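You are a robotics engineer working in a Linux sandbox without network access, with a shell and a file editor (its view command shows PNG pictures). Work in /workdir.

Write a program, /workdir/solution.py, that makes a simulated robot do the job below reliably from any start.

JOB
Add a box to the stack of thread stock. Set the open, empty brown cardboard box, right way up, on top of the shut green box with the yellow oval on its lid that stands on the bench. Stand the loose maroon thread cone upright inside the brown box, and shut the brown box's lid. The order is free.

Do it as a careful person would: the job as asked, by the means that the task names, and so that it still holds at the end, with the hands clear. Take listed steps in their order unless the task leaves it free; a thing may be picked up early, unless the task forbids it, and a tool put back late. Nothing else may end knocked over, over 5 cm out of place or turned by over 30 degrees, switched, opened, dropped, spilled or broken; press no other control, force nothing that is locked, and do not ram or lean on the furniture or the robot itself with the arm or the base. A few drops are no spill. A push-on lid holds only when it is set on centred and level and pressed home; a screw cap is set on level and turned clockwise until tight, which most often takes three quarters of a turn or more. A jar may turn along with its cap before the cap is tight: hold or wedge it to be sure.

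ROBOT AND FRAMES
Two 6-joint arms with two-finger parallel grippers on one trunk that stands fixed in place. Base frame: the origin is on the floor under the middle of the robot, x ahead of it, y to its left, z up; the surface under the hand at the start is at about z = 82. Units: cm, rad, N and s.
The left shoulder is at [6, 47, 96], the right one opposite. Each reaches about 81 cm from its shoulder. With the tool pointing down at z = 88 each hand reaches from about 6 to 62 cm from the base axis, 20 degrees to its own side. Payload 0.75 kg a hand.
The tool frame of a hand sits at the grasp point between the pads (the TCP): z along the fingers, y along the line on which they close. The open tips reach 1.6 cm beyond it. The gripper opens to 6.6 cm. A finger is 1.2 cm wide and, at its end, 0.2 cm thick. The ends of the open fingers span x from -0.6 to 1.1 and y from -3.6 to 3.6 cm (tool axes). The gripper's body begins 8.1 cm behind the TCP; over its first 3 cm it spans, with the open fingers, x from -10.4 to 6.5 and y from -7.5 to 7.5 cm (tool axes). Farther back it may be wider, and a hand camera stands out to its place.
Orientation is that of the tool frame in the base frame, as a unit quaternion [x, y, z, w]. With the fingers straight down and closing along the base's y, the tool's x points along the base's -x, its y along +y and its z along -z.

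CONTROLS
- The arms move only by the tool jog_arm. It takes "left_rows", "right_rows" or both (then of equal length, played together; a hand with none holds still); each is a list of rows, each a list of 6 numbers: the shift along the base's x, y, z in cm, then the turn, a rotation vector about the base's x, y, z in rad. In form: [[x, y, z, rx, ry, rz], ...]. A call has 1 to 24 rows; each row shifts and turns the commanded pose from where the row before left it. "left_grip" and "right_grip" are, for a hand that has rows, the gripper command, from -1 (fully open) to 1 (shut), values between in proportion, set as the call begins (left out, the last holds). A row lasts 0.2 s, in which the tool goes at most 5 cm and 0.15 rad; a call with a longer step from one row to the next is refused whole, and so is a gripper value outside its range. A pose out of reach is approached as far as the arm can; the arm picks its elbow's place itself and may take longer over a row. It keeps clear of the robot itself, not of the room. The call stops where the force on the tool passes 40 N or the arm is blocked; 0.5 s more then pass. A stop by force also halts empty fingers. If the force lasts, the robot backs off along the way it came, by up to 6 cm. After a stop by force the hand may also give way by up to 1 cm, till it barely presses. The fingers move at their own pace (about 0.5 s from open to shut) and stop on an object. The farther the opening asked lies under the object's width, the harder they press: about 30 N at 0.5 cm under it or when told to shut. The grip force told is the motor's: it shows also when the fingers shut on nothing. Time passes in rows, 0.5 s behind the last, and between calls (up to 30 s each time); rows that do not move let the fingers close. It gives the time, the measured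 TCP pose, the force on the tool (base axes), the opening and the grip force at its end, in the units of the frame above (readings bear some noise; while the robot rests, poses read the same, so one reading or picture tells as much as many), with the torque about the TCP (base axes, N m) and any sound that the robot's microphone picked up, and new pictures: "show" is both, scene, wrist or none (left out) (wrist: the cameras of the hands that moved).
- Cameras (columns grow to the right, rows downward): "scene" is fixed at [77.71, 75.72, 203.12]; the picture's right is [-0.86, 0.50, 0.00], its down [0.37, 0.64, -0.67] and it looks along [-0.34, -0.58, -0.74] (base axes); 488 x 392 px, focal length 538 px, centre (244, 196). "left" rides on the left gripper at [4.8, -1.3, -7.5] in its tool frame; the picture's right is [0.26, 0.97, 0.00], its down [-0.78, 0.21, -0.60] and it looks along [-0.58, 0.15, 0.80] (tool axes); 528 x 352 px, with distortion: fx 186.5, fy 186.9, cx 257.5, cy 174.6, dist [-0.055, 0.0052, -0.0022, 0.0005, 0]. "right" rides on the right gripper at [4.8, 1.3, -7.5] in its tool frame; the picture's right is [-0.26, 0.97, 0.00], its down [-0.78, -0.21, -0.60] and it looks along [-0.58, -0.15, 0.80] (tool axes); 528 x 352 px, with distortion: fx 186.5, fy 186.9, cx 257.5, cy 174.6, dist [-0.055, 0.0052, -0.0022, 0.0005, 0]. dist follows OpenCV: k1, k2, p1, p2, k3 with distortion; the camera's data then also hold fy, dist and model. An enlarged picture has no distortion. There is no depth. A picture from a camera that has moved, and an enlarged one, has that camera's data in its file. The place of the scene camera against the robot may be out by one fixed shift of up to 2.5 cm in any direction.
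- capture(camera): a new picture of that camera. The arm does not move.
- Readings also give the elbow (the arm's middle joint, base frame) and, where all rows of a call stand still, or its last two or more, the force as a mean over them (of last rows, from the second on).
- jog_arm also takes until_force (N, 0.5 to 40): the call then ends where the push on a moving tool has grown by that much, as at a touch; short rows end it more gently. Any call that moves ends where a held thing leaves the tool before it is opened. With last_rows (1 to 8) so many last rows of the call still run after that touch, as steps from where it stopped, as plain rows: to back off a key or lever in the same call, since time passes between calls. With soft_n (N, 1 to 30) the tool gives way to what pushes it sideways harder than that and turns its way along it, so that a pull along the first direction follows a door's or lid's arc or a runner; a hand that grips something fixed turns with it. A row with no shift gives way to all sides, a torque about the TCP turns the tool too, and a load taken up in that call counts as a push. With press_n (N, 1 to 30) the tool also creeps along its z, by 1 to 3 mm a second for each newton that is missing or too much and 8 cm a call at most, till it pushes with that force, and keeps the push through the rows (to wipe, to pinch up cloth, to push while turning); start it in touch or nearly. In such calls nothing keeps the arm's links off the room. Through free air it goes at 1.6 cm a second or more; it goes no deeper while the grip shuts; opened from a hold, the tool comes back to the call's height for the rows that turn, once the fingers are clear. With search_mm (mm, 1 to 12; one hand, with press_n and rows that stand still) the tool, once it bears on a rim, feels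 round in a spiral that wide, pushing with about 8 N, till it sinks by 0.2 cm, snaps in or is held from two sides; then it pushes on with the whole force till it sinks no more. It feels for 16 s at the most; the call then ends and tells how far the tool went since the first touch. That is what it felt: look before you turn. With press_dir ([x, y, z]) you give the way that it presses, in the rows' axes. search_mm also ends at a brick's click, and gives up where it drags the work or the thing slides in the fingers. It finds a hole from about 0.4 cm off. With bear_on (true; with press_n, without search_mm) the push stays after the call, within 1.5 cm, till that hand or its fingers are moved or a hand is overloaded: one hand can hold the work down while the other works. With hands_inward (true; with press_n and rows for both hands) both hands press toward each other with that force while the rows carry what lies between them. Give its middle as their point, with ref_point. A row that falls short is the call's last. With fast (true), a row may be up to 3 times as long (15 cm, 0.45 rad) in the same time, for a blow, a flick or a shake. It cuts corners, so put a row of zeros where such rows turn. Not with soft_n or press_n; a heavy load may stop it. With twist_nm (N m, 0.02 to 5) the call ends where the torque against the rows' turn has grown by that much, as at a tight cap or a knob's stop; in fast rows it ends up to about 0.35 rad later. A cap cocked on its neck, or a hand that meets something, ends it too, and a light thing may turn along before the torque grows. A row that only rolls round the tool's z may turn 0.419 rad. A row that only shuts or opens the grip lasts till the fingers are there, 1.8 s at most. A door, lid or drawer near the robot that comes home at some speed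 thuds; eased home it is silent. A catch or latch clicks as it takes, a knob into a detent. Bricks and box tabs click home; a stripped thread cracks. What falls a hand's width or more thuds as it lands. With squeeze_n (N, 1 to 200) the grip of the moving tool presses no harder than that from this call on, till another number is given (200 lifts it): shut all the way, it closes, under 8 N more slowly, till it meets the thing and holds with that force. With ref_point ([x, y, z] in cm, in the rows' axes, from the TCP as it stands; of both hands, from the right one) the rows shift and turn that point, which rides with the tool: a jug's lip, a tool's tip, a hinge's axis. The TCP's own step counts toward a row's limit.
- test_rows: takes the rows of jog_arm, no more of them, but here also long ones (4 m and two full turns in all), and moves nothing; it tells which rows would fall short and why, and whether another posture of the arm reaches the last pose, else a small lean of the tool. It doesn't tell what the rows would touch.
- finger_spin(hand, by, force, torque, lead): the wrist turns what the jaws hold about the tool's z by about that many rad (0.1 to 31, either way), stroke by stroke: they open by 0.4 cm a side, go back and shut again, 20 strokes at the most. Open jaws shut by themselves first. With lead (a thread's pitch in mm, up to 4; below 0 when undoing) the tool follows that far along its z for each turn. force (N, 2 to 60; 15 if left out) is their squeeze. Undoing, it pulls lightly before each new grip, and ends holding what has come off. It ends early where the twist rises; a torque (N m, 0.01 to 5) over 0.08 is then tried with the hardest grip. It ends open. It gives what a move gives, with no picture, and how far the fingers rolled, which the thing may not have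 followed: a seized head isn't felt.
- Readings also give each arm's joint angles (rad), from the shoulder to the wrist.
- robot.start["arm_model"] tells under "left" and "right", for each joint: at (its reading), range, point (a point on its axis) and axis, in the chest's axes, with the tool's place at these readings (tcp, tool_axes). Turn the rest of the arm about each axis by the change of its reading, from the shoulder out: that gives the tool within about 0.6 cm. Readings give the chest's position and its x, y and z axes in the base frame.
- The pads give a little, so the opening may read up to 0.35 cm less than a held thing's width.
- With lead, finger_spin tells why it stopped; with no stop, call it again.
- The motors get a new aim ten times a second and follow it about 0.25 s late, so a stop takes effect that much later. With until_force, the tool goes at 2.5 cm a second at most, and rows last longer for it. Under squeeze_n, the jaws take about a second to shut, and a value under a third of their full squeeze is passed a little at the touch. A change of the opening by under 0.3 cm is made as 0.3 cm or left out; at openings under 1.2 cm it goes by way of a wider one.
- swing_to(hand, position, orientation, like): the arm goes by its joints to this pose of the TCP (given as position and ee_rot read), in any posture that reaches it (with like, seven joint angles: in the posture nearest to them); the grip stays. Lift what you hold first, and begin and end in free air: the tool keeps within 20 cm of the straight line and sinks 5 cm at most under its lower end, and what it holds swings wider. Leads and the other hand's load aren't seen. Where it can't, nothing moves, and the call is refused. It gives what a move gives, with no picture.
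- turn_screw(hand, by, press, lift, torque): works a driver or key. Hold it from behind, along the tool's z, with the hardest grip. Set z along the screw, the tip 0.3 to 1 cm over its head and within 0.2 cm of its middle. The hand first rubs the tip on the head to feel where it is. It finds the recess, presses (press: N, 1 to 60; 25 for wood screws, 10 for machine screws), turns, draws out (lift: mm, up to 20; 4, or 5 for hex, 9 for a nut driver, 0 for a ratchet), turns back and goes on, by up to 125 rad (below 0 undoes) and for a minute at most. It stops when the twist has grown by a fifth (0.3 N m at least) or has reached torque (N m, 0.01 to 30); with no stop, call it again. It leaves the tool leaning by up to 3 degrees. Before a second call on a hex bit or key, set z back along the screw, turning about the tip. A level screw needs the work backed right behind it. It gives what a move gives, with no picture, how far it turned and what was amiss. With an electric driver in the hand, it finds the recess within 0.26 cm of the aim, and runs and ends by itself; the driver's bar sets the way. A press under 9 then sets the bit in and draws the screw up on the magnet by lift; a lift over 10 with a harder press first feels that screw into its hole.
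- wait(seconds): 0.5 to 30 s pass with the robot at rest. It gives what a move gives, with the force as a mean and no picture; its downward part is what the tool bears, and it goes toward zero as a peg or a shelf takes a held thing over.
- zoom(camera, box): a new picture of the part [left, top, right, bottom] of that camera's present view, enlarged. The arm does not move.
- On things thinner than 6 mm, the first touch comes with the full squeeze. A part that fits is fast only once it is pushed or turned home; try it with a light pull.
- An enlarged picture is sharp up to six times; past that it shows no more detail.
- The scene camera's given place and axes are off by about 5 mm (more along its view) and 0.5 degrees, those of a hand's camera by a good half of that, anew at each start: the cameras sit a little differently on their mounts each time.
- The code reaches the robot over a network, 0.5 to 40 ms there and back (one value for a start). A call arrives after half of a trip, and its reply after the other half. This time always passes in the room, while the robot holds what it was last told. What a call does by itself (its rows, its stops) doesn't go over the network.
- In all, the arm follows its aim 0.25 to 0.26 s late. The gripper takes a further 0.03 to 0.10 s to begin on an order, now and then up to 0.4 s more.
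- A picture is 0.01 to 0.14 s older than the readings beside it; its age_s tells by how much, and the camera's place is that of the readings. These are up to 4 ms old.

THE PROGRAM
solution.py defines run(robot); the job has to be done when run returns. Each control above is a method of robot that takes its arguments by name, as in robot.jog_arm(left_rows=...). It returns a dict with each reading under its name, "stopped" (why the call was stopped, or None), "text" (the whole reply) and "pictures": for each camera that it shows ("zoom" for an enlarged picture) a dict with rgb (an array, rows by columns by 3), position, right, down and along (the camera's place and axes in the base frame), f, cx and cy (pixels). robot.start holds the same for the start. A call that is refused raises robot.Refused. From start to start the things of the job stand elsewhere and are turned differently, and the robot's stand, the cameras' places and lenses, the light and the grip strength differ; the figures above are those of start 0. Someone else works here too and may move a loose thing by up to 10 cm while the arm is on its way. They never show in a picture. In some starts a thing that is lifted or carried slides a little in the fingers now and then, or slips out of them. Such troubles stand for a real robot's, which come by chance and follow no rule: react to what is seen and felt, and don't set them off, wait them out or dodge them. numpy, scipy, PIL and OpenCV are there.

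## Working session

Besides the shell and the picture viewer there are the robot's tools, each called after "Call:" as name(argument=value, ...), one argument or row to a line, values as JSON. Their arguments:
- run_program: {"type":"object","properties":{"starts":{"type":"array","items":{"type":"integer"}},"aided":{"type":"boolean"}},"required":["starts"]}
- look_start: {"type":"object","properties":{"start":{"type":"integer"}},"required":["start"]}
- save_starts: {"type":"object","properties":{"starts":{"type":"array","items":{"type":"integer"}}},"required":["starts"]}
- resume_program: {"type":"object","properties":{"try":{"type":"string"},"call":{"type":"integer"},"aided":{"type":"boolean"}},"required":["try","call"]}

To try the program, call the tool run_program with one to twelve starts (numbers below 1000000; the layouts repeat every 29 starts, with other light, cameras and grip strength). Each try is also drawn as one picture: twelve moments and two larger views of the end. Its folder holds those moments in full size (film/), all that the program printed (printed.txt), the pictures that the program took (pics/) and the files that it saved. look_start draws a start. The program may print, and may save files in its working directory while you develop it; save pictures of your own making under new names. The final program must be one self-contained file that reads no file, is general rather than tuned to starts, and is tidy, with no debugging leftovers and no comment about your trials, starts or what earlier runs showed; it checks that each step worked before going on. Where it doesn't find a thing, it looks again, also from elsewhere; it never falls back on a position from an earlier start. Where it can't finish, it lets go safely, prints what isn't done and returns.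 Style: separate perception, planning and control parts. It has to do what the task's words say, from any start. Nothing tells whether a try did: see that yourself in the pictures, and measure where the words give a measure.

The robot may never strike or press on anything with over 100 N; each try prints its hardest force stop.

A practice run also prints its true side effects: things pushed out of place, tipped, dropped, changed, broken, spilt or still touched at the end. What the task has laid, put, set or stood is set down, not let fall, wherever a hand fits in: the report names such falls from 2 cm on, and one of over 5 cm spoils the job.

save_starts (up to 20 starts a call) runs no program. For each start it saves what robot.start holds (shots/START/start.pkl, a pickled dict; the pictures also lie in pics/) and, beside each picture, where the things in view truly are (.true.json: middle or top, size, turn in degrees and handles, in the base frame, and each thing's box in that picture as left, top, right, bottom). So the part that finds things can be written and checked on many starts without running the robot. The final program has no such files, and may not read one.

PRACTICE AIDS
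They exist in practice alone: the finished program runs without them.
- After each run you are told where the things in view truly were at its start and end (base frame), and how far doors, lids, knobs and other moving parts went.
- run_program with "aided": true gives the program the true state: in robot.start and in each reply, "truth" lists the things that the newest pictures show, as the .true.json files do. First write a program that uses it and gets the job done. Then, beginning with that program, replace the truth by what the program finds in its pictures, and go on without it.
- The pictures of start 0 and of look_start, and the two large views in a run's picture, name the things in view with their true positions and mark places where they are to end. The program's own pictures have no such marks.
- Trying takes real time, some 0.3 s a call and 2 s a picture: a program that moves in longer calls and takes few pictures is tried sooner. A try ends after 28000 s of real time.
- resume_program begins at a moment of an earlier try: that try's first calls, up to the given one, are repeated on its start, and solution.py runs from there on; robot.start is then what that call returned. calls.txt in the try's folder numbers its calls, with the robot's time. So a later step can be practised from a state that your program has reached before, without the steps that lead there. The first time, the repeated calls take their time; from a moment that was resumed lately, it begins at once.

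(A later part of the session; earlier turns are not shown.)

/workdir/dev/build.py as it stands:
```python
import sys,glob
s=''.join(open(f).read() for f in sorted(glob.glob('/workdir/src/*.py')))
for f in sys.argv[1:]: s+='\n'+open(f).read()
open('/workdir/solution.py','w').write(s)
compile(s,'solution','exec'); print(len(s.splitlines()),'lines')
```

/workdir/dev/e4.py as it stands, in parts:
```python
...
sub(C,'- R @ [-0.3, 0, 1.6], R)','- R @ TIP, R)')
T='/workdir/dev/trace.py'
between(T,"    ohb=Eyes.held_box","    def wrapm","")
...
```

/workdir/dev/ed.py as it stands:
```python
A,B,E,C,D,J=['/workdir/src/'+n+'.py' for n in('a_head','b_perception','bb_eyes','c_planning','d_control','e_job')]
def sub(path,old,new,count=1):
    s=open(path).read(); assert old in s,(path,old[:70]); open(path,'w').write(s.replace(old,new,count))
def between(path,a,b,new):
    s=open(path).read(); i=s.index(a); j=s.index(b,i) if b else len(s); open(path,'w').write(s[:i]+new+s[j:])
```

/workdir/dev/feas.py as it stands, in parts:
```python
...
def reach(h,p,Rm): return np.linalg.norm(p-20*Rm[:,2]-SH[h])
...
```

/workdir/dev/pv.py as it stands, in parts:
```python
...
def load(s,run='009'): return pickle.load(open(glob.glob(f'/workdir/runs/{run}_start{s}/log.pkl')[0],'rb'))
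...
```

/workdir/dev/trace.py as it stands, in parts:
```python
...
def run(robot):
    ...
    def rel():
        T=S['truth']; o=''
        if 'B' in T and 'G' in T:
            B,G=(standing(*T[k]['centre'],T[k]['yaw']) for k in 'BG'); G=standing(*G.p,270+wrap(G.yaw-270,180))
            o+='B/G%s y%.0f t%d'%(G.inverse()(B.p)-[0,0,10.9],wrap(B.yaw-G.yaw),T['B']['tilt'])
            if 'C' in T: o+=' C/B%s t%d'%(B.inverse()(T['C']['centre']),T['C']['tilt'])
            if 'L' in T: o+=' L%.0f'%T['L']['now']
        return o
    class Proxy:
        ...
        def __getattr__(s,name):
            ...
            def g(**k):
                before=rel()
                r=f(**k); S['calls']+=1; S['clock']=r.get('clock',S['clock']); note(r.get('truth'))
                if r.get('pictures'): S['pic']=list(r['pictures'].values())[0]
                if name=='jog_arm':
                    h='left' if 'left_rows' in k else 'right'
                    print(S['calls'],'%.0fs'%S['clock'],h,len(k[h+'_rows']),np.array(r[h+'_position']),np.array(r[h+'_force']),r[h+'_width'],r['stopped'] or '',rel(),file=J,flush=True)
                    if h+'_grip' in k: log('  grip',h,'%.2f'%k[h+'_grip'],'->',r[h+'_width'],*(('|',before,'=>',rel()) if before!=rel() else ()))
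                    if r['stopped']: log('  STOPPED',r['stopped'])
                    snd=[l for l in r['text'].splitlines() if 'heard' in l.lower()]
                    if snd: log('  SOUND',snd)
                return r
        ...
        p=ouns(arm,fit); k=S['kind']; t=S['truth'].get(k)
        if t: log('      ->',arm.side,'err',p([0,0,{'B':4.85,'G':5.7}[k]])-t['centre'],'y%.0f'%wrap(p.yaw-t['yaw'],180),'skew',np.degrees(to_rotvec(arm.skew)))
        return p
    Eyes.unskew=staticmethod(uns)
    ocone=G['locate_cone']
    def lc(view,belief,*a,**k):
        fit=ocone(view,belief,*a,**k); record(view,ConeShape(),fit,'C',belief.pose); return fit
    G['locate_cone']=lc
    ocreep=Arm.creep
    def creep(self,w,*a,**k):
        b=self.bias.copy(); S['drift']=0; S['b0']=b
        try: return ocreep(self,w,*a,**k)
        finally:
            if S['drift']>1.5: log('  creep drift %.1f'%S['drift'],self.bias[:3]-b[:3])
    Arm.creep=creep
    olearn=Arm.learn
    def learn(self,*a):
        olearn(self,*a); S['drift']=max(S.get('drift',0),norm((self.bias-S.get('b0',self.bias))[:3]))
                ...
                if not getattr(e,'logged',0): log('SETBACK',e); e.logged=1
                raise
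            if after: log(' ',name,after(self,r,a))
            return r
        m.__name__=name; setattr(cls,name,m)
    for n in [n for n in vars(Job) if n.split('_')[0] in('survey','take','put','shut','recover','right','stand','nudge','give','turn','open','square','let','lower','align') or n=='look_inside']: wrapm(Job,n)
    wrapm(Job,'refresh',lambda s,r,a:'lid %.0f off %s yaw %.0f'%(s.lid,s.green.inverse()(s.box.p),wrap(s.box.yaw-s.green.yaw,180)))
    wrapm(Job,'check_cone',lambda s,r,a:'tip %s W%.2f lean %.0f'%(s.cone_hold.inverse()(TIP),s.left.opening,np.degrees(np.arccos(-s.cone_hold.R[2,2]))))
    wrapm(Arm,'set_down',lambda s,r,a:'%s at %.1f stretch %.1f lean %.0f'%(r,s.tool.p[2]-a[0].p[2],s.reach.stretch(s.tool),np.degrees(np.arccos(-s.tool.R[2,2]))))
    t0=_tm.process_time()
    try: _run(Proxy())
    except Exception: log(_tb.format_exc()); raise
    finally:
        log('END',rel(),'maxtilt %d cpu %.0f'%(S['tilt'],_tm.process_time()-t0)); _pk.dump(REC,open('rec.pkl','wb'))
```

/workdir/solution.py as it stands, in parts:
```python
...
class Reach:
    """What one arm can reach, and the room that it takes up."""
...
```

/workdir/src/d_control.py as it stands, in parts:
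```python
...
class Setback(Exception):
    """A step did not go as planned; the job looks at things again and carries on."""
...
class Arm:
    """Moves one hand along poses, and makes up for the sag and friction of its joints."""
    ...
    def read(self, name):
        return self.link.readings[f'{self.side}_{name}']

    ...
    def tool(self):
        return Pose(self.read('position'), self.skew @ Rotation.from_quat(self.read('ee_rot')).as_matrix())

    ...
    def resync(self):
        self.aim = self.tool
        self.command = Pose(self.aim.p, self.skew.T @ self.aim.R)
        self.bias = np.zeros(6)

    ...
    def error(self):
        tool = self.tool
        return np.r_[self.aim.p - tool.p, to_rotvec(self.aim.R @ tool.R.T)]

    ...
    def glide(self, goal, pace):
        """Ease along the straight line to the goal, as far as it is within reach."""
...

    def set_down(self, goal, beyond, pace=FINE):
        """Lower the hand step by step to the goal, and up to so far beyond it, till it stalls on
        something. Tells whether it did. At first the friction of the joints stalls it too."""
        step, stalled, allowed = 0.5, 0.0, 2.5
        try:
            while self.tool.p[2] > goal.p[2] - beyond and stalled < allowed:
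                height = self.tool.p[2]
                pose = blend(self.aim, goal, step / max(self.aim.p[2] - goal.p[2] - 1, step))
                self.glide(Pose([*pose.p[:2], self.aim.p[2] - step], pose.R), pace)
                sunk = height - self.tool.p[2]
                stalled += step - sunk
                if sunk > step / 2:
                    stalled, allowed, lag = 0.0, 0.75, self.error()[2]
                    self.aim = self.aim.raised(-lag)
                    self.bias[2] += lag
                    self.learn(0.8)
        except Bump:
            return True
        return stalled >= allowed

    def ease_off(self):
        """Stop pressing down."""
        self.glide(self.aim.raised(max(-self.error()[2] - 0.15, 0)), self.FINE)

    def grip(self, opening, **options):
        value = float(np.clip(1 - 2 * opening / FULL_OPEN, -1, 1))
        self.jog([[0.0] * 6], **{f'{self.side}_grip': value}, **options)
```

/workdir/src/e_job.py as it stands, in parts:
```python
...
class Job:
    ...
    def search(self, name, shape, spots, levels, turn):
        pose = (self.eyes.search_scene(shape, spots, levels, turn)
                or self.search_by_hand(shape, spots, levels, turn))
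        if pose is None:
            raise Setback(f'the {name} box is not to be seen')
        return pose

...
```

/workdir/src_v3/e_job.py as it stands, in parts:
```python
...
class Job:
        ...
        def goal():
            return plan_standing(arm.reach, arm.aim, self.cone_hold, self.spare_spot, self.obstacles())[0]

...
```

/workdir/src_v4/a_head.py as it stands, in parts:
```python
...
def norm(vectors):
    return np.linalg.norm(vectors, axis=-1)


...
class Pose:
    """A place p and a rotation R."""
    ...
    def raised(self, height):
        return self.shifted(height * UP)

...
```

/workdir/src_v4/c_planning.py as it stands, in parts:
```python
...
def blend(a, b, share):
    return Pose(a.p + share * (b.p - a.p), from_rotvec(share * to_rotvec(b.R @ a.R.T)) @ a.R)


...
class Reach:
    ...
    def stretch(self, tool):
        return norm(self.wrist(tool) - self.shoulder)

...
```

```bash
cd /workdir; p(){ echo "-- $1"; awk -v a=$2 -v b=$3 '$1>=a && $1<=b' runs/$1/jogs.txt | sed -E 's/C\/B.*//' | cut -c1-120; }; p 024_start52 48 62; p 023_start40 86 99; p 024_start60 47 60; p 024_start62 52 72
```

```text
-- 024_start52
48 58s right 1 [ 52.4 -24.5  89.2] [1.  0.8 5.9] 4.21  B/G[ 29.6   5.9 -11.8] y-143 t0 
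49 59s right 1 [ 52.4 -24.5  89. ] [6.3 3.2 8.3] 0.18  B/G[ 29.7   5.9 -11.8] y-143 t0 
50 60s right 2 [ 52.  -24.7  89.7] [-5.3 -1.8 -5.5] 0.18  B/G[ 29.9   5.5 -11.1] y-143 t2 
51 61s right 1 [ 52.5 -24.6  90.5] [ 1.   0.7 -8.9] 0.18  B/G[ 29.8   6.1 -10.2] y-144 t1 
52 62s right 2 [ 52.8 -24.5  92.8] [ 2.7  0.6 -8.2] 0.18  B/G[29.7  6.2 -8. ] y-144 t1 
53 65s right 13 [ 48.5 -25.6  93.5] [18.9  9.3 -1.2] 0.18  B/G[27.6  4.2 -7.3] y-106 t1 
54 68s right 13 [ 44.3 -26.9  93.9] [17.3  7.2 -1.1] 0.18  B/G[25.2 -0.3 -6.9] y-69 t1 
55 69s right 1 [ 43.6 -27.   93.7] [16.2  7.8 -0.8] 0.18  B/G[25.3 -0.9 -7. ] y-69 t0 
56 70s right 1 [ 43.6 -27.   93.5] [14.3  6.6 -1.3] 0.18  B/G[25.3 -0.9 -7.2] y-69 t0 
57 70s right 1 [ 43.6 -27.   93.3] [13.2  5.2  0.3] 0.18  B/G[25.2 -0.9 -7.4] y-69 t0 
58 71s right 1 [ 43.6 -27.   92.9] [10.8  5.2  1.4] 0.18  B/G[25.3 -1.  -7.8] y-69 t0 
59 72s right 1 [ 43.6 -27.   92.9] [-1.2  0.1  0.7] 0.18  B/G[25.2 -0.9 -7.8] y-69 t1 
60 73s right 1 [ 43.7 -26.9  92.8] [2.4 0.9 4.6] 0.18  B/G[25.2 -0.8 -7.7] y-69 t1 
61 74s right 1 [ 43.5 -27.   92.9] [-8.4 -4.2 -3.5] 0.18  B/G[25.3 -1.1 -7.8] y-68 t0 
62 74s right 1 [ 43.6 -27.   92.9] [ 1.1 -0.1 -0.4] 4.19  B/G[ 25.3  -1.1 -11.8] y-68 t0 
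-- 023_start40
86 104s right 9 [ 43.3  -5.2 105.2] [ 1.7  1.6 -8.7] 0.21  B/G[24.7 -0.4  4.6] y-70 t1 
87 107s right 12 [ 38.    3.9 107.2] [ -9.7 -14.2  -5. ] 0.21  B/G[13.1 -0.3  6.4] y-35 t2 
88 110s right 12 [ 33.5  13.2 107.1] [-15.3 -22.1  -9.7] 0.21  B/G[-1.1 -1.8  6.1] y-1 t2 
89 110s right 1 [ 33.5  13.1 105.5] [5.3 7.6 6.5] 0.21  B/G[-1.1 -1.9  4.6] y-1 t2 
91 112s right 2 [ 33.1  12.2 102.7] [15.6 24.9  3.4] 0.21  B/G[-0.5 -2.1  1.7] y1 t3 
92 112s right 1 [ 33.   11.9 105. ] [11.4 17.7  1.9] 0.21  B/G[-0.2 -2.2  4.2] y0 t1 
93 113s right 1 [ 33.1  11.9 104.6] [16.  23.8  4.1] 0.21  B/G[-0.1 -2.2  3.8] y0 t1 
94 114s right 1 [ 33.1  11.7 104.1] [15.5 23.1  2.4] 0.21  B/G[ 0.1 -2.1  3.3] y0 t1 
95 114s right 1 [ 33.   11.7 103.6] [15.3 23.4  2.3] 0.21  B/G[ 0.2 -2.2  2.9] y0 t0 
96 115s right 1 [ 32.9  11.7 103.6] [ 2.1  4.2 -3.8] 0.21  B/G[ 0.  -2.4  2.8] y0 t1 
97 116s right 1 [ 32.7  11.7 103.4] [10.4 17.   4.4] 0.21  B/G[ 0.  -2.5  2.6] y1 t1 
98 117s right 1 [ 32.8  11.7 103.5] [-1.5 -2.6 -7.5] 0.21  B/G[ 0.1 -2.5  2.6] y0 t1 
99 118s right 1 [ 32.9  11.7 103.6] [-0.7 -3.1 -7.2] 4.21  B/G[ 0.  -2.6 -0. ] y1 t0 
-- 024_start60
47 54s right 1 [ 58.1 -22.4  89.8] [2.6 2.1 6.5] 4.22  B/G[ 32.1  11.5 -11.8] y-143 t0 
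48 55s right 1 [ 58.1 -22.6  89.3] [0.4 0.  4.9] 4.22  B/G[ 32.1  11.5 -11.8] y-143 t0 
49 56s right 1 [ 58.1 -22.6  89.2] [3.3 2.  6.6] 0.23  B/G[ 32.1  11.5 -11.7] y-143 t0 
50 57s right 2 [ 57.7 -22.8  89.6] [-6.4 -2.8 -6.9] 0.23  B/G[ 32.4  11.  -11.3] y-143 t2 
51 58s right 1 [ 58.2 -22.5  90.8] [ 0.5  0.6 -9.8] 0.23  B/G[ 32.1  11.6 -10.2] y-143 t1 
52 58s right 2 [ 58.4 -22.4  92.6] [ 1.9  0.7 -9.2] 0.23  B/G[32.  11.8 -8.4] y-143 t1 
53 61s right 12 [ 45.4 -22.3  94.2] [16.4  7.4 -4.1] 0.23  B/G[29.2  0.7 -7.2] y-108 t1 
54 62s right 1 [ 44.5 -22.5  93.7] [16.7  5.4 -1.4] 0.23  B/G[29.3 -0.1 -7.7] y-108 t1 
55 63s right 1 [ 44.5 -22.4  93.6] [12.3  4.1 -0.5] 0.23  B/G[29.3 -0.2 -7.8] y-108 t0 
56 64s right 1 [ 44.4 -22.4  93.3] [12.4  4.8  0.5] 0.23  B/G[29.3 -0.2 -8.1] y-108 t0 
57 64s right 1 [ 44.5 -22.4  93.3] [5.1 3.5 3.9] 0.23  B/G[29.2 -0.1 -8. ] y-108 t1 
58 65s right 1 [ 44.5 -22.4  93.1] [4.1 1.7 4.9] 0.23  B/G[29.1 -0.1 -8.2] y-107 t1 
59 66s right 1 [ 44.3 -22.5  93. ] [-4.8 -2.8 -4.7] 0.23  B/G[29.2 -0.3 -8.3] y-108 t0 
60 66s right 1 [ 44.3 -22.5  93. ] [ 2.1  0.3 -0.6] 4.22  B/G[ 29.8   0.4 -11.8] y-107 t0 
-- 024_start62
52 70s right 16 [ 33.2   6.8 107.2] [-13.7 -18.9  -8.7] 0.2  B/G[ 0.1 -1.7  7.4] y1 t6 
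53 71s right 1 [ 32.9   6.8 106.2] [4.1 4.4 6.2] 0.2  B/G[ 0.  -1.9  6.4] y1 t5 
54 71s right 1 [ 32.9   6.8 105.8] [1.3 1.  4.9] 0.2  B/G[ 0.  -1.9  6.1] y1 t5 
56 73s right 3 [ 32.7   7.5 104.5] [-13.1 -22.   -9.1] 0.2  B/G[-0.5 -2.3  4.8] y2 t2 
57 74s right 1 [ 32.7   7.5 104.5] [ -8.6 -14.3  -4.8] 0.2  B/G[-0.6 -2.3  4.9] y2 t1 
58 74s right 1 [ 32.7   7.7 105. ] [-12.  -17.8  -9.1] 0.2  B/G[-0.8 -2.3  5.3] y2 t1 
59 75s right 1 [ 32.8   7.8 104.8] [6.8 9.3 7.2] 0.2  B/G[-0.8 -2.1  5.2] y2 t1 
60 76s right 1 [ 32.8   7.8 104.4] [6.3 9.7 6.3] 0.2  B/G[-0.9 -2.1  4.7] y2 t1 
61 76s right 1 [ 32.7   7.7 103.4] [ 8.3 12.5  5.7] 0.2  B/G[-0.8 -2.2  3.7] y2 t1 
62 77s right 1 [ 32.6   7.6 102.8] [ 8.3 14.2  6. ] 0.2  B/G[-0.7 -2.3  3.1] y2 t1 
63 78s right 1 [ 32.7   7.6 102.3] [ 8.1 13.7  5.5] 0.2  B/G[-0.7 -2.2  2.6] y2 t1 
64 79s right 1 [ 32.7   7.5 101.8] [ 8.3 13.4  5.2] 0.2  B/G[-0.6 -2.2  2.1] y1 t1 
65 80s right 1 [ 32.7   7.6 101.5] [ 7.6 12.7  5.7] 0.2  B/G[-0.6 -2.1  1.8] y1 t1 
66 80s right 1 [ 32.7   7.6 101.3] [5.1 7.7 5.3] 0.2  B/G[-0.7 -2.1  1.6] y2 t1 
67 81s right 1 [ 32.7   7.5 100.9] [5.1 9.2 5.8] 0.2  B/G[-0.6 -2.1  1.1] y1 t1 
68 82s right 1 [ 32.7   7.5 100.5] [5.9 7.1 5.8] 0.2  B/G[-0.5 -2.1  0.8] y1 t1 
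69 82s right 1 [ 32.8   7.5 100.3] [3.5 4.  6.6] 0.2  B/G[-0.5 -2.   0.7] y1 t1 
70 83s right 1 [ 32.8   7.5 100. ] [4.4 3.6 5.8] 0.2  B/G[-0.5 -1.9  0.3] y1 t1 
71 84s right 1 [32.8  7.6 99.8] [4.9 5.4 8.8] 0.2  B/G[-0.5 -2.   0.1] y1 t1 
72 85s right 1 [32.8  7.7 99.7] [ 8.5 10.  13. ] 0.2  B/G[-0.6 -1.9 -0. ] y1 t0 
```

```bash
cd /workdir; cat > dev/sd.py <<'E'
import glob,re,sys,numpy as np
def jogs(d):
    J={}
    for l in open(d+'/jogs.txt'):
        a=l.split(); v=[np.array(x.split(),float) for x in re.findall(r'\[([^\]]*)\]',l)]
        m=re.search(r'\] y(-?\d+) t(\d+)',l)
        J[int(a[0])]=dict(h=a[2],n=int(a[3]),p=v[0],F=v[1],B=v[2] if len(v)>2 else None,C=v[3] if len(v)>3 else None,t=int(m[2]) if m else 0)
    return J
if __name__=='__main__':
  want=sys.argv[1]
  for d in sorted(sum((glob.glob(f'/workdir/runs/{r}_start*') for r in sys.argv[2:]),[])):
    T=open(d+'/trace.txt').read().splitlines(); ph=''; J=jogs(d)
    for k,l in enumerate(T):
        m=re.match(r' *(\d+) ([a-zA-Z_]+) .*maxtilt (\d+)',l)
        if m: ph=m[2]
        m=re.match(r' *(\d+) +set_down (\w+) at (\S+) stretch (\S+) lean (\S+)',l)
        if m and ph==want:
            n=int(m[1]); S=[]
            for j in range(n,n-int(7),-1):
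                if j not in J: break
                S.insert(0,J[j])
            def h(s):
                if ph=='put_box': z=s['B'][2]; return z if z>-3 else z+11.8
                if ph=='put_cone': return s['C'][2]+.1
                return s['p'][2]-S[-1]['p'][2]
            print(d.split('/')[-1][2:].replace('_start',':'),'%4s'%m[3],'L'+m[5],'|',' '.join('%.1f/%-3.0f'%(h(s),s['F'][2]) for s in S),'t%d'%S[-1]['t'])
E
python dev/sd.py put_box 021 023 024
```

```text
1:11  1.5 L6 | 3.2/-2  2.8/-0  2.6/-0  2.3/1   2.1/1   2.0/3   1.8/4   t1
1:11  1.0 L53 | 3.2/2   2.5/3   2.3/3   1.6/2   1.3/3   1.3/1   1.2/3   t2
1:15  0.1 L47 | 1.7/6   1.4/5   1.0/7   0.4/7   0.1/8   0.2/14  0.2/16  t2
1:17  0.4 L31 | 1.6/6   1.1/7   0.6/6   0.2/8   0.0/11  0.0/16  0.0/23  t0
1:17  1.4 L40 | 2.0/5   1.9/5   0.9/5   0.5/2   0.2/5   0.1/10  0.1/7   t0
1:18  0.2 L36 | 1.8/-2  1.7/5   1.2/5   1.1/6   0.7/6   0.6/0   0.6/7   t3
1:20  0.0 L34 | 2.2/6   1.5/-1  1.2/6   0.8/6   0.4/7   0.2/12  0.1/16  t1
1:21  3.5 L6 | 5.3/0   5.0/2   4.8/3   4.8/4   4.5/4   4.5/1   4.4/5   t2
1:21  3.2 L53 | 4.1/4   4.0/4   3.8/0   3.5/-0  3.2/5   3.3/0   3.1/6   t1
1:26  0.6 L40 | 2.0/5   1.8/5   1.7/5   1.3/5   0.7/-3  0.7/4   0.6/10  t5
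1:26 -0.1 L41 | 1.1/2   0.7/3   0.5/4   0.3/4   0.2/6   0.2/3   0.2/12  t2
1:7  0.1 L35 | 1.3/-0  1.2/-3  0.9/6   0.4/4   0.1/4   0.2/12  0.3/15  t3
3:103 -1.5 L44 | 1.8/6   1.8/8   1.4/7   1.1/8   0.9/0   0.9/14  0.8/17  t8
3:103  0.0 L44 | 1.8/-4  1.6/6   1.2/7   0.2/6   -0.0/12  -0.0/14  -0.0/11  t0
3:40  3.7 L6 | 4.8/-5  5.0/-1  4.9/1   4.6/1   4.5/3   4.3/3   4.2/4   t2
3:40  2.9 L51 | 1.7/3   4.2/2   3.8/4   3.3/2   2.9/2   2.8/-4  2.6/4   t1
3:41 -0.1 L31 | 2.0/7   1.6/7   0.9/7   0.2/5   -0.0/9   -0.0/12  -0.0/14  t0
3:42  1.9 L6 | 4.7/3   4.4/3   3.5/2   3.0/2   2.9/3   2.7/4   2.5/5   t5
3:42  0.1 L55 | 0.9/-4  0.8/4   0.5/6   0.4/9   0.3/9   0.2/11  0.2/14  t1
3:43  2.5 L44 | 2.9/2   2.6/6   2.2/3   2.2/6   1.6/5   1.6/-3  1.5/7   t0
3:43 -0.1 L45 | 2.1/7   1.6/6   0.9/7   0.4/7   0.1/11  -0.0/15  -0.0/16  t0
3:44  2.2 L52 | 2.8/4   2.5/3   2.3/-0  2.1/4   1.8/6   1.7/-0  1.6/7   t1
3:45  0.5 L13 | 1.7/4   1.5/7   0.8/7   0.6/5   0.2/8   0.1/11  0.1/13  t1
3:45 -0.1 L14 | 2.2/-11 2.2/8   1.6/8   0.5/6   -0.0/13  0.1/16  0.1/19  t1
3:46  0.8 L46 | 1.5/5   1.1/5   0.7/6   0.7/5   0.4/7   0.3/9   0.2/13  t1
3:46 -0.0 L47 | 2.0/8   1.4/7   0.6/7   0.3/7   0.1/8   -0.0/13  -0.0/16  t0
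3:47  0.6 L40 | 2.0/7   1.4/6   1.3/0   1.0/7   0.7/5   0.7/10  0.6/13  t4
3:48  1.0 L22 | 2.2/6   1.7/6   1.3/5   0.7/6   0.2/6   -0.0/14  -0.0/18  t0
3:48 -0.0 L23 | 2.0/5   1.5/6   0.7/6   0.3/6   -0.0/15  -0.0/17  -0.0/19  t0
3:49 -0.1 L35 | 2.2/7   1.8/7   1.3/6   0.7/6   0.3/7   0.1/12  0.1/17  t0
3:50  2.7 L1 | 4.3/2   4.2/2   4.0/4   3.7/5   3.5/5   3.3/1   3.2/7   t2
3:50  2.2 L52 | 4.0/5   3.8/6   3.2/4   3.1/5   2.7/5   2.6/1   2.5/6   t3
3:50 -0.1 L52 | 1.0/4   1.0/2   0.6/4   0.5/6   0.2/5   0.2/4   0.2/10  t2
4:51 -0.4 L26 | 2.7/5   2.0/6   1.0/5   0.4/5   0.1/3   0.1/7   0.1/10  t0
4:51 -0.1 L27 | 1.6/6   1.2/7   0.7/6   0.4/6   -0.0/15  -0.0/19  -0.0/21  t0
4:52  3.6 L5 | 4.9/-1  4.8/-1  4.6/-1  4.4/0   4.0/1   4.0/1   4.1/5   t1
4:52  0.4 L29 | 3.3/6   2.5/5   1.4/4   0.6/4   0.2/8   0.2/8   0.3/9   t2
4:52 -0.2 L29 | 2.3/4   1.7/6   1.1/6   0.7/5   0.2/5   0.1/5   0.2/11  t2
4:53  1.2 L63 | 1.8/2   1.6/3   1.3/3   1.1/2   0.8/4   0.7/4   0.7/4   t7
4:53  0.2 L63 | 1.1/2   0.9/0   0.5/2   0.3/3   0.2/-2  0.1/2   0.1/5   t0
4:54 -0.1 L33 | 2.6/6   2.1/6   1.5/5   0.9/6   0.2/-1  0.1/7   0.1/10  t0
4:55 -0.1 L34 | 1.4/-1  1.2/7   1.1/-1  0.8/6   0.1/-3  0.1/8   0.3/15  t2
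4:56  2.5 L49 | 2.9/-1  2.8/3   2.5/3   2.4/4   2.0/4   1.9/-2  1.9/6   t2
4:56 -0.0 L49 | 1.7/6   1.2/6   0.6/2   0.3/7   0.1/6   -0.0/8   -0.0/12  t0
4:57  3.4 L5 | 5.0/1   4.3/1   4.0/2   3.7/2   3.4/1   3.3/1   3.1/6   t1
4:57  0.2 L42 | 1.2/5   1.0/3   0.8/6   0.4/6   0.2/-3  0.1/8   -0.0/14  t0
4:58  0.1 L44 | 1.8/6   1.4/5   1.0/6   0.5/6   0.1/7   -0.0/13  -0.0/14  t0
4:59 -0.1 L21 | 1.7/3   1.4/4   1.1/5   0.5/6   0.2/7   0.0/10  0.0/16  t0
4:59  0.8 L54 | 1.8/4   1.7/4   1.1/3   0.5/3   0.2/2   0.1/4   -0.0/6   t0
4:59 -0.0 L54 | 2.2/-5  2.2/6   1.6/6   0.7/6   -0.0/9   -0.0/11  -0.0/13  t0
4:60  3.9 L26 | 3.4/-9  4.6/-4  4.1/-1  4.0/-0  3.7/0   3.8/4   3.6/5   t1
4:60  1.6 L50 | 2.0/2   1.4/2   1.1/3   1.0/3   0.6/3   0.5/2   0.6/2   t1
4:60 -0.1 L50 | 2.0/-4  2.0/7   1.5/7   0.6/5   0.1/6   -0.0/9   -0.0/12  t0
4:61  0.1 L36 | 1.2/5   0.7/6   0.5/8   0.4/10  0.1/12  0.0/16  0.0/21  t0
4:61  5.2 L53 | 3.7/-7  4.2/-8  4.3/-0  4.4/-3  4.6/5   4.6/-0  4.8/4   t4
4:61  0.3 L58 | 4.2/0   4.0/5   2.9/6   1.5/3   0.2/3   0.2/4   0.2/5   t1
4:62 -0.7 L41 | 1.6/5   1.1/6   0.8/6   0.7/7   0.3/6   0.1/9   -0.0/13  t0
4:62  0.6 L41 | 1.9/4   1.6/3   1.3/4   1.2/3   0.8/4   0.8/-0  0.8/6   t1
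```

```bash
cd /workdir; python dev/sd.py put_cone 021 023 024;  python dev/sd.py stand_cone 021 023 024; python dev/sd.py shut_lid 024
```

```text
1:11 -0.9 L10 | 3.9/-4  3.3/7   2.4/8   1.0/8   0.0/6   0.0/8   0.0/11  t0
1:15 -0.4 L17 | 3.6/0   2.6/7   1.9/7   0.9/6   0.0/9   0.0/10  -0.1/14  t0
1:17 -0.5 L18 | 3.6/-11 3.4/7   2.7/7   1.4/7   0.1/6   0.0/10  0.0/12  t0
1:18 -0.5 L10 | 3.7/1   2.8/8   2.2/8   1.1/7   0.0/9   0.0/9   0.0/12  t0
1:20 -0.8 L17 | 3.5/7   2.6/6   2.1/7   0.6/6   0.0/9   0.0/10  -0.1/14  t0
1:21 -0.2 L16 | 4.2/-1  2.9/-7  2.4/8   0.8/6   0.0/7   0.0/8   0.0/11  t0
1:26 -0.6 L28 | 3.0/7   2.4/6   1.9/7   0.7/7   0.0/12  0.0/13  0.0/14  t0
1:7 -0.6 L28 | 3.5/-5  3.1/7   2.3/6   1.3/6   0.0/7   0.0/8   0.0/10  t0
3:103 -0.7 L18 | 3.0/7   2.4/7   1.7/7   0.4/6   0.0/12  0.0/12  -0.1/14  t0
3:40 -0.5 L9 | 3.3/-3  3.1/2   2.4/7   1.1/7   0.1/6   0.0/10  0.0/14  t0
3:41 -0.5 L9 | 3.5/7   2.9/7   1.9/8   0.9/7   0.0/10  0.0/11  0.0/14  t0
3:42 -0.6 L9 | 3.3/1   2.8/7   1.7/7   0.4/6   0.0/7   0.0/10  0.0/13  t0
3:43 -0.4 L17 | 3.5/5   2.9/7   1.8/2   0.9/6   0.0/9   0.0/11  0.0/14  t0
3:44 -0.4 L18 | 3.7/0   2.8/5   2.1/6   1.2/6   0.0/9   0.0/12  0.0/13  t0
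3:45 -0.7 L18 | 3.5/8   3.1/8   1.9/6   1.3/6   0.0/9   0.0/11  0.0/12  t0
3:46 -0.8 L18 | 3.4/-9  3.2/6   2.3/7   1.1/6   0.0/7   0.0/8   0.0/11  t0
3:47 -0.7 L11 | 3.0/8   2.3/7   1.0/2   0.3/7   0.0/11  0.0/13  0.0/14  t0
3:48 -0.3 L17 | 3.2/-4  2.8/8   2.1/7   1.1/6   0.0/10  0.0/11  0.0/13  t0
3:49 -0.5 L18 | 3.1/7   2.5/7   1.3/7   0.4/7   -0.1/10  -0.1/13  -0.1/14  t0
3:50 -0.2 L17 | 2.5/0   2.3/5   1.5/6   0.5/7   -0.1/12  -0.1/13  -0.1/15  t0
4:51 -0.7 L17 | 3.0/6   2.7/6   1.8/5   0.8/5   0.0/9   0.0/10  0.0/12  t0
4:52 -0.0 L27 | 2.9/-3  2.7/1   2.5/8   1.4/7   0.2/6   0.0/10  0.0/12  t0
4:53 -0.7 L13 | 3.6/-12 3.1/7   2.3/7   1.3/7   0.0/8   -0.1/10  -0.1/12  t0
4:54 -0.6 L10 | 4.5/5   3.5/-1  3.2/-0  1.9/8   0.1/7   0.1/7   0.0/10  t0
4:55 -0.7 L28 | 3.1/7   2.3/4   1.5/6   0.4/6   0.0/8   0.0/10  0.0/11  t0
4:56 -0.6 L18 | 3.5/3   3.1/5   2.2/6   1.2/5   0.0/9   0.0/10  0.0/12  t0
4:57  0.1 L16 | 3.9/2   3.0/0   2.4/5   1.2/6   0.0/7   0.0/13  0.0/14  t0
4:58 -0.1 L18 | 2.8/1   2.7/6   2.1/6   1.1/6   0.0/10  0.0/11  0.0/13  t0
4:59  0.2 L17 | 2.1/7   1.9/8   1.3/6   0.3/6   -0.1/14  -0.1/17  -0.1/20  t0
4:60  0.4 L26 | 3.8/-10 3.1/-4  2.1/6   1.4/7   0.0/9   0.0/12  0.0/12  t0
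4:61  0.3 L9 | 2.1/6   1.6/6   1.2/5   0.6/4   0.1/4   0.0/6   0.0/2   t0
4:62 -0.5 L17 | 3.2/-8  3.3/8   2.5/7   1.5/6   0.0/8   0.0/10  0.0/12  t0
4:54 -0.5 L9 | 2.0/7   1.6/7   1.0/8   0.5/6   0.1/8   0.0/20  0.0/25  t0
4:56 -0.7 L23 | 2.2/7   1.7/6   1.2/6   0.7/6   0.2/7   0.0/12  0.0/19  t0
4:59 -0.1 L16 | -2.3/-8  -0.1/-10 0.2/-9  0.3/-3  0.4/-0  0.2/3   0.0/4   t0
4:51  0.1 L48 | 2.1/4   1.3/9   0.9/8   0.5/8   0.1/8   0.0/11  0.0/14  t0
4:52  0.6 L56 | 1.9/7   1.0/8   0.7/9   0.3/9   0.0/9   0.0/13  0.0/16  t0
4:53 -0.3 L48 | 2.3/7   1.7/6   0.9/9   0.4/8   0.1/11  0.0/14  0.0/16  t0
4:54 -0.3 L41 | 2.5/8   1.5/5   1.2/10  0.8/10  0.2/9   0.0/13  0.0/18  t0
4:55 -0.0 L61 | 1.5/4   1.3/5   1.1/8   0.7/9   0.0/7   0.0/11  0.0/13  t0
4:56 -0.4 L49 | 2.5/7   1.6/6   1.2/8   0.6/6   0.1/9   0.0/14  0.0/16  t0
4:57  0.5 L48 | 2.1/3   1.8/7   0.9/8   0.5/8   0.1/13  0.1/11  0.0/17  t0
4:58  0.6 L48 | 2.1/1   1.6/7   0.8/8   0.3/7   0.0/12  0.0/15  0.0/16  t0
4:59  1.1 L48 | 2.9/-3  1.8/8   1.3/10  0.6/9   0.1/10  0.1/16  0.0/18  t0
4:60  0.1 L61 | 2.1/6   1.5/5   1.1/7   0.7/8   0.2/8   0.1/11  0.0/12  t0
4:61  0.1 L41 | 2.0/6   1.5/7   1.0/8   0.7/8   0.2/7   0.0/13  0.0/18  t0
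4:62 -0.2 L49 | 1.6/8   1.1/10  0.7/8   0.3/9   0.1/12  0.0/18  0.0/18  t0
```

```bash
cd /workdir; python - <<'E'
import pickle,sys,numpy as np
sys.path.insert(0,'.')
import solution as S
st=pickle.load(open('shots/3/start.pkl','rb'))
r=S.Reach('right',st); print(r.upper,r.fore,r.upper+r.fore,r.hand,r.shoulder)
m=st['arm_model']['right']
for k in m: print(k,np.round(np.array(m[k],float),3).tolist())
E
grep -l "" runs/*_start3/trace.txt runs/*_start32/trace.txt; for f in runs/*_start3/trace.txt runs/*_start32/trace.txt; do grep -E "set_down" $f | tr '\n' ';' | sed 's/  */ /g'; echo; done
```

```text
30.584901503846634 29.99938332699524 60.584284830841874 19.978420858516333 [  6.   -46.99  96.01]
at [-0.803, -0.256, 0.0, 1.615, -0.0, 1.812, -0.803]
range [[-3.054, 3.054], [-1.815, 1.222], [0.0, 0.0], [0.035, 3.107], [-3.054, 3.054], [-1.833, 2.199], [-3.054, 3.054]]
point [[6.0, -47.0, -4.81], [6.0, -47.0, 0.0], [6.0, -47.0, 0.0], [4.73, -45.68, 30.53], [18.31, -59.75, 34.74], [25.1, -66.78, 36.84], [24.88, -66.56, 26.37]]
axis [[0.0, 0.0, 1.0], [0.719, 0.695, 0.0], [0.0, 0.0, 0.0], [0.719, 0.695, 0.0], [0.679, -0.703, 0.21], [0.719, 0.695, -0.0], [-0.02, 0.021, -1.0]]
slides [0.0, 0.0, 0.0, 0.0, 0.0, 0.0, 0.0]
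tcp [24.7, -66.36, 16.87]
tool_axes [[-1.0, 0.0, 0.02], [0.001, 1.0, 0.021], [-0.02, 0.021, -1.0]]
runs/013_start3/trace.txt
runs/015_start3/trace.txt
 99 set_down True at -1.0 stretch 42.1 lean 36;140 set_down True at 2.3 stretch 54.9 lean 63;152 set_down True at 0.0 stretch 55.1 lean 63;188 set_down False at -0.2 stretch 50.4 lean 13;236 set_down True at 0.1 stretch 47.2 lean 41;

grep: runs/*_start32/trace.txt: No such file or directory
grep: runs/*_start32/trace.txt: No such file or directory
```

```bash
cd /workdir/dev; cat > e72.py <<'E'
from ed import *
between(D,"    def set_down(self","    def ease_off",'''    def set_down(self, goal, beyond, pace=FINE):
        """Lower the hand step by step to the goal, and up to so far beyond it, till it bears on
        something. The friction of the joints stalls it too, at first and now and then, but with less force."""
        step, stalled, allowed = 0.5, 0.0, 2.5
        while self.tool.p[2] > goal.p[2] - beyond:
            height = self.tool.p[2]
            pose = blend(self.aim, goal, step / max(self.aim.p[2] - goal.p[2] - 1, step))
            try:
                self.glide(Pose([*pose.p[:2], self.aim.p[2] - step], pose.R), pace)
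            except Bump:
                if self.tool.p[2] > goal.p[2] + 3:
                    raise
                return
            sunk, near = height - self.tool.p[2], self.tool.p[2] < goal.p[2] + 1.3
            stalled += step - sunk
            if sunk > step / 2:
                stalled, allowed, lag = 0.0, 0.75, self.error()[2]
                self.aim = self.aim.raised(-lag)
                self.bias[2] += lag
                self.learn(0.8)
            elif stalled >= allowed and self.read('force')[2] > (9 if near else 15):
                return
            elif stalled >= allowed + 2:
                if near:
                    return
                self.resync()
                raise Setback(f'the {self.side} hand does not go down')

''')
T='/workdir/dev/trace.py'
sub(T,"r['stopped'] or '',rel(),file=J","'s%.1f/%.1f'%(S['arm'].reach.stretch(S['arm'].command)+0*S['arm'].bias[0],norm(np.array(r[h+'_position'])-S['arm'].reach.hand*Rotation.from_quat(r[h+'_ee_rot']).as_matrix()[:,2]-S['arm'].reach.shoulder)),r['stopped'] or '',rel(),file=J")
sub(T,"    ocreep=Arm.creep","""    ojog=Arm.jog
    def jog(self,*a,**k):
        S['arm']=self; return ojog(self,*a,**k)
    Arm.jog=jog
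    ocreep=Arm.creep""")
sub(T,"'%s at %.1f stretch %.1f lean %.0f'%(r,","'%s at %.1f stretch %.1f lean %.0f'%(True,")
E
python e72.py; cd ..; python dev/build.py dev/trace.py
```

```text
1993 lines
```

Call:
run_program(
  starts=[61,3,45,60],
  aided=true,
)

```text
start 61: the program ran to its end; ended at 311 s after 271 calls; force stops 0; side effects: none; picture: runs/025_start61/film.png
truly, at the start (base frame, cm): old empty box middle [60.0, -13.1, 86.8], turned -130.0 degrees; top of the Tajuleem box of red thread top [45.0, 15.0, 93.8], turned -90.0 degrees; thread cone middle [46.7, 25.8, 86.4], turned 41.0 degrees; lid middle [65.2, -6.8, 98.0], turned to 110.0 degrees (shut 0.0, open 130.0); lid middle [45.0, 14.4, 93.6], turned to -0.0 degrees (shut 0.0, open 130.0); Tajuleem box of red thread middle [45.0, 15.0, 87.7], turned -90.0 degrees
truly, at the end (base frame, cm): old empty box middle [45.4, 15.2, 98.6], turned -89.0 degrees; thread cone middle [45.2, 14.2, 98.5], turned 4.0 degrees; lid middle [45.4, 14.7, 103.6], turned to -0.0 degrees (shut 0.0, open 130.0); rubber stamp middle [56.0, 48.0, 85.9], turned -90.0 degrees; lid middle [45.0, 14.5, 93.6], turned to -0.0 degrees (shut 0.0, open 130.0); Tajuleem box of red thread middle [45.0, 15.1, 87.7], turned -90.0 degrees; thread cone middle [64.0, 37.0, 87.4], turned 20.0 degrees
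truly, parts that move: lid turns from 0 (shut) to 130 (open) degrees: 110 at the start, 110 to 110 on the way, 110 at the end; lid turns from 0 (shut) to 130 (open) degrees: -0 at the start, -0 to -0 on the way, -0 at the end; sample drawer slides from 0 (shut) to 320 (open) mm: 0 at the start, 0 to 0 on the way, 0 at the end; lid turns from 0 (shut) to 130 (open) degrees: -0 at the start, -0 to -0 on the way, -0 at the end; stationery drawer slides from 0 (shut) to 320 (open) mm: 0 at the start, 0 to 0 on the way, 0 at the end; lid turns from 0 (shut) to 130 (open) degrees: 110 at the start, 110 to 110 on the way, 110 at the end; lid turns from 0 (shut) to 130 (open) degrees: 110 at the start, 110 to 110 on the way, 110 at the end; lid turns from 0 (shut) to 130 (open) degrees: 110 at the start, 110 to 110 on the way, 110 at the end
Done.

start 3: the program ran to its end; ended at 349 s after 302 calls; force stops 0; side effects: none; picture: runs/025_start3/film.png
truly, at the start (base frame, cm): old empty box middle [60.0, -13.1, 86.8], turned -130.0 degrees; top of the Tajuleem box of red thread top [45.0, 15.0, 93.8], turned -90.0 degrees; thread cone middle [46.7, 25.8, 86.4], turned 41.0 degrees; lid middle [65.2, -6.8, 98.0], turned to 110.0 degrees (shut 0.0, open 130.0); lid middle [45.0, 14.4, 93.6], turned to -0.0 degrees (shut 0.0, open 130.0); Tajuleem box of red thread middle [45.0, 15.0, 87.7], turned -90.0 degrees
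truly, at the end (base frame, cm): old empty box middle [45.0, 15.2, 98.6], turned -90.0 degrees; thread cone middle [43.1, 14.0, 98.5], turned 64.0 degrees; lid middle [45.1, 14.7, 103.6], turned to -0.0 degrees (shut 0.0, open 130.0); rubber stamp middle [56.0, 48.0, 85.9], turned -90.0 degrees; index card middle [55.5, 63.5, 82.1], turned -90.0 degrees
truly, parts that move: lid turns from 0 (shut) to 130 (open) degrees: 110 at the start, 110 to 110 on the way, 110 at the end; lid turns from 0 (shut) to 130 (open) degrees: -0 at the start, -0 to -0 on the way, -0 at the end; lid turns from 0 (shut) to 130 (open) degrees: 110 at the start, -0 to 111.4 on the way, -0 at the end; sample drawer slides from 0 (shut) to 320 (open) mm: 0 at the start, 0 to 0 on the way, 0 at the end; stationery drawer slides from 0 (shut) to 320 (open) mm: 0 at the start, 0 to 0 on the way, 0 at the end; lid turns from 0 (shut) to 130 (open) degrees: 110 at the start, 110 to 110 on the way, 110 at the end; lid turns from 0 (shut) to 130 (open) degrees: 110 at the start, 110 to 110 on the way, 110 at the end; lid turns from 0 (shut) to 130 (open) degrees: 110 at the start, 110 to 110 on the way, 110 at the end
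Setback: the right hand does not go down
Setback: the right hand does not go down
Done.

start 45: the program ran to its end; ended at 255 s after 212 calls; force stops 0; side effects: none; picture: runs/025_start45/film.png
truly, at the start (base frame, cm): old empty box middle [50.1, -31.2, 86.8], turned 104.0 degrees; top of the Tajuleem box of red thread top [40.0, 0.0, 93.8], turned -90.0 degrees; thread cone middle [31.4, 24.3, 86.4], turned -136.0 degrees; heap box top [50.1, -31.2, 82.3], turned 104.0 degrees; lid middle [52.1, -39.1, 98.0], turned to 110.0 degrees (shut 0.0, open 130.0); lid middle [40.0, -0.6, 93.6], turned to -0.0 degrees (shut 0.0, open 130.0); index card middle [50.5, 48.5, 82.1], turned -90.0 degrees; rubber stamp middle [51.0, 33.0, 85.9], turned -90.0 degrees; nail brush middle [52.0, 64.0, 83.7], turned -90.0 degrees; Tajuleem box of red thread middle [40.0, 0.0, 87.7], turned -90.0 degrees
truly, at the end (base frame, cm): old empty box middle [41.1, -0.2, 98.6], turned -89.0 degrees; top of the Tajuleem box of red thread top [40.1, 0.0, 93.8], turned -90.0 degrees; thread cone middle [39.2, -1.6, 98.5], turned -158.0 degrees; heap box top [41.1, -0.2, 94.1], turned -89.0 degrees; lid middle [41.1, -0.7, 103.6], turned to -0.0 degrees (shut 0.0, open 130.0); index card middle [50.5, 48.5, 82.1], turned -90.0 degrees; rubber stamp middle [51.0, 33.0, 85.9], turned -90.0 degrees; fresh shade label middle [59.5, 48.5, 82.2], turned -90.0 degrees; label backing card middle [59.5, 48.5, 82.1], turned 180.0 degrees; shop scale tare button middle [64.7, 56.0, 88.4], slid to -0.0 (shut 0.0, open 0.2); thread cone middle [73.9, -46.6, 113.8], turned -90.0 degrees; thread cone middle [73.9, -51.4, 113.8], turned -53.0 degrees; stationery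 drawer middle [39.6, -48.0, 70.2], slid to 0.0 (shut 0.0, open 32.0)
truly, parts that move: lid turns from 0 (shut) to 130 (open) degrees: 110 at the start, 110 to 110 on the way, 110 at the end; lid turns from 0 (shut) to 130 (open) degrees: -0 at the start, -0 to -0 on the way, -0 at the end; shop scale tare button slides from 0 (shut) to 2 (open) mm: -0 at the start, -0 to -0 on the way, -0 at the end; supplies drawer slides from 0 (shut) to 320 (open) mm: 0 at the start, 0 to 0 on the way, 0 at the end; lid turns from 0 (shut) to 130 (open) degrees: 110 at the start, -0 to 111.5 on the way, -0 at the end; stationery drawer slides from 0 (shut) to 320 (open) mm: 0 at the start, 0 to 0 on the way, 0 at the end; sample drawer slides from 0 (shut) to 320 (open) mm: 0 at the start, 0 to 0 on the way, 0 at the end; lid turns from 0 (shut) to 130 (open) degrees: 111.1 at the start, 111.1 to 111.1 on the way, 111.1 at the end
Done.

start 60: the program ran to its end; ended at 290 s after 258 calls; force stops 0; side effects: none; picture: runs/025_start60/film.png
truly, at the start (base frame, cm): old empty box middle [61.5, -27.1, 86.8], turned 127.0 degrees; top of the Tajuleem box of red thread top [50.0, 5.0, 93.8], turned -90.0 degrees; thread cone middle [41.3, 20.1, 86.4], turned 101.0 degrees; heap box top [61.5, -27.1, 82.3], turned 127.0 degrees; lid middle [66.4, -33.7, 98.0], turned to 110.0 degrees (shut 0.0, open 130.0); thread cone middle [40.0, 2.5, 87.7], turned -53.0 degrees; lid middle [50.0, 4.4, 93.6], turned to -0.0 degrees (shut 0.0, open 130.0); rubber stamp middle [61.0, 38.0, 85.9], turned -90.0 degrees
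truly, at the end (base frame, cm): old empty box middle [50.0, 5.7, 98.6], turned -91.0 degrees; thread cone middle [48.1, 3.6, 98.5], turned 76.0 degrees; lid middle [50.0, 5.2, 103.6], turned to -0.0 degrees (shut 0.0, open 130.0); index card middle [60.5, 53.5, 82.1], turned -90.0 degrees
truly, parts that move: lid turns from 0 (shut) to 130 (open) degrees: 110 at the start, 110 to 110 on the way, 110 at the end; lid turns from 0 (shut) to 130 (open) degrees: -0 at the start, -0 to -0 on the way, -0 at the end; lid turns from 0 (shut) to 130 (open) degrees: 110 at the start, -0 to 110.9 on the way, -0 at the end; sample drawer slides from 0 (shut) to 320 (open) mm: 0 at the start, 0 to 0 on the way, 0 at the end; stationery drawer slides from 0 (shut) to 320 (open) mm: 0 at the start, 0 to 0 on the way, 0 at the end; lid turns from 0 (shut) to 130 (open) degrees: 110.5 at the start, 110.5 to 110.5 on the way, 110.5 at the end; lid turns from 0 (shut) to 130 (open) degrees: 110.5 at the start, 110.5 to 110.5 on the way, 110.5 at the end; lid turns from 0 (shut) to 130 (open) degrees: 110.5 at the start, 110.5 to 110.5 on the way, 110.5 at the end
Done.
```

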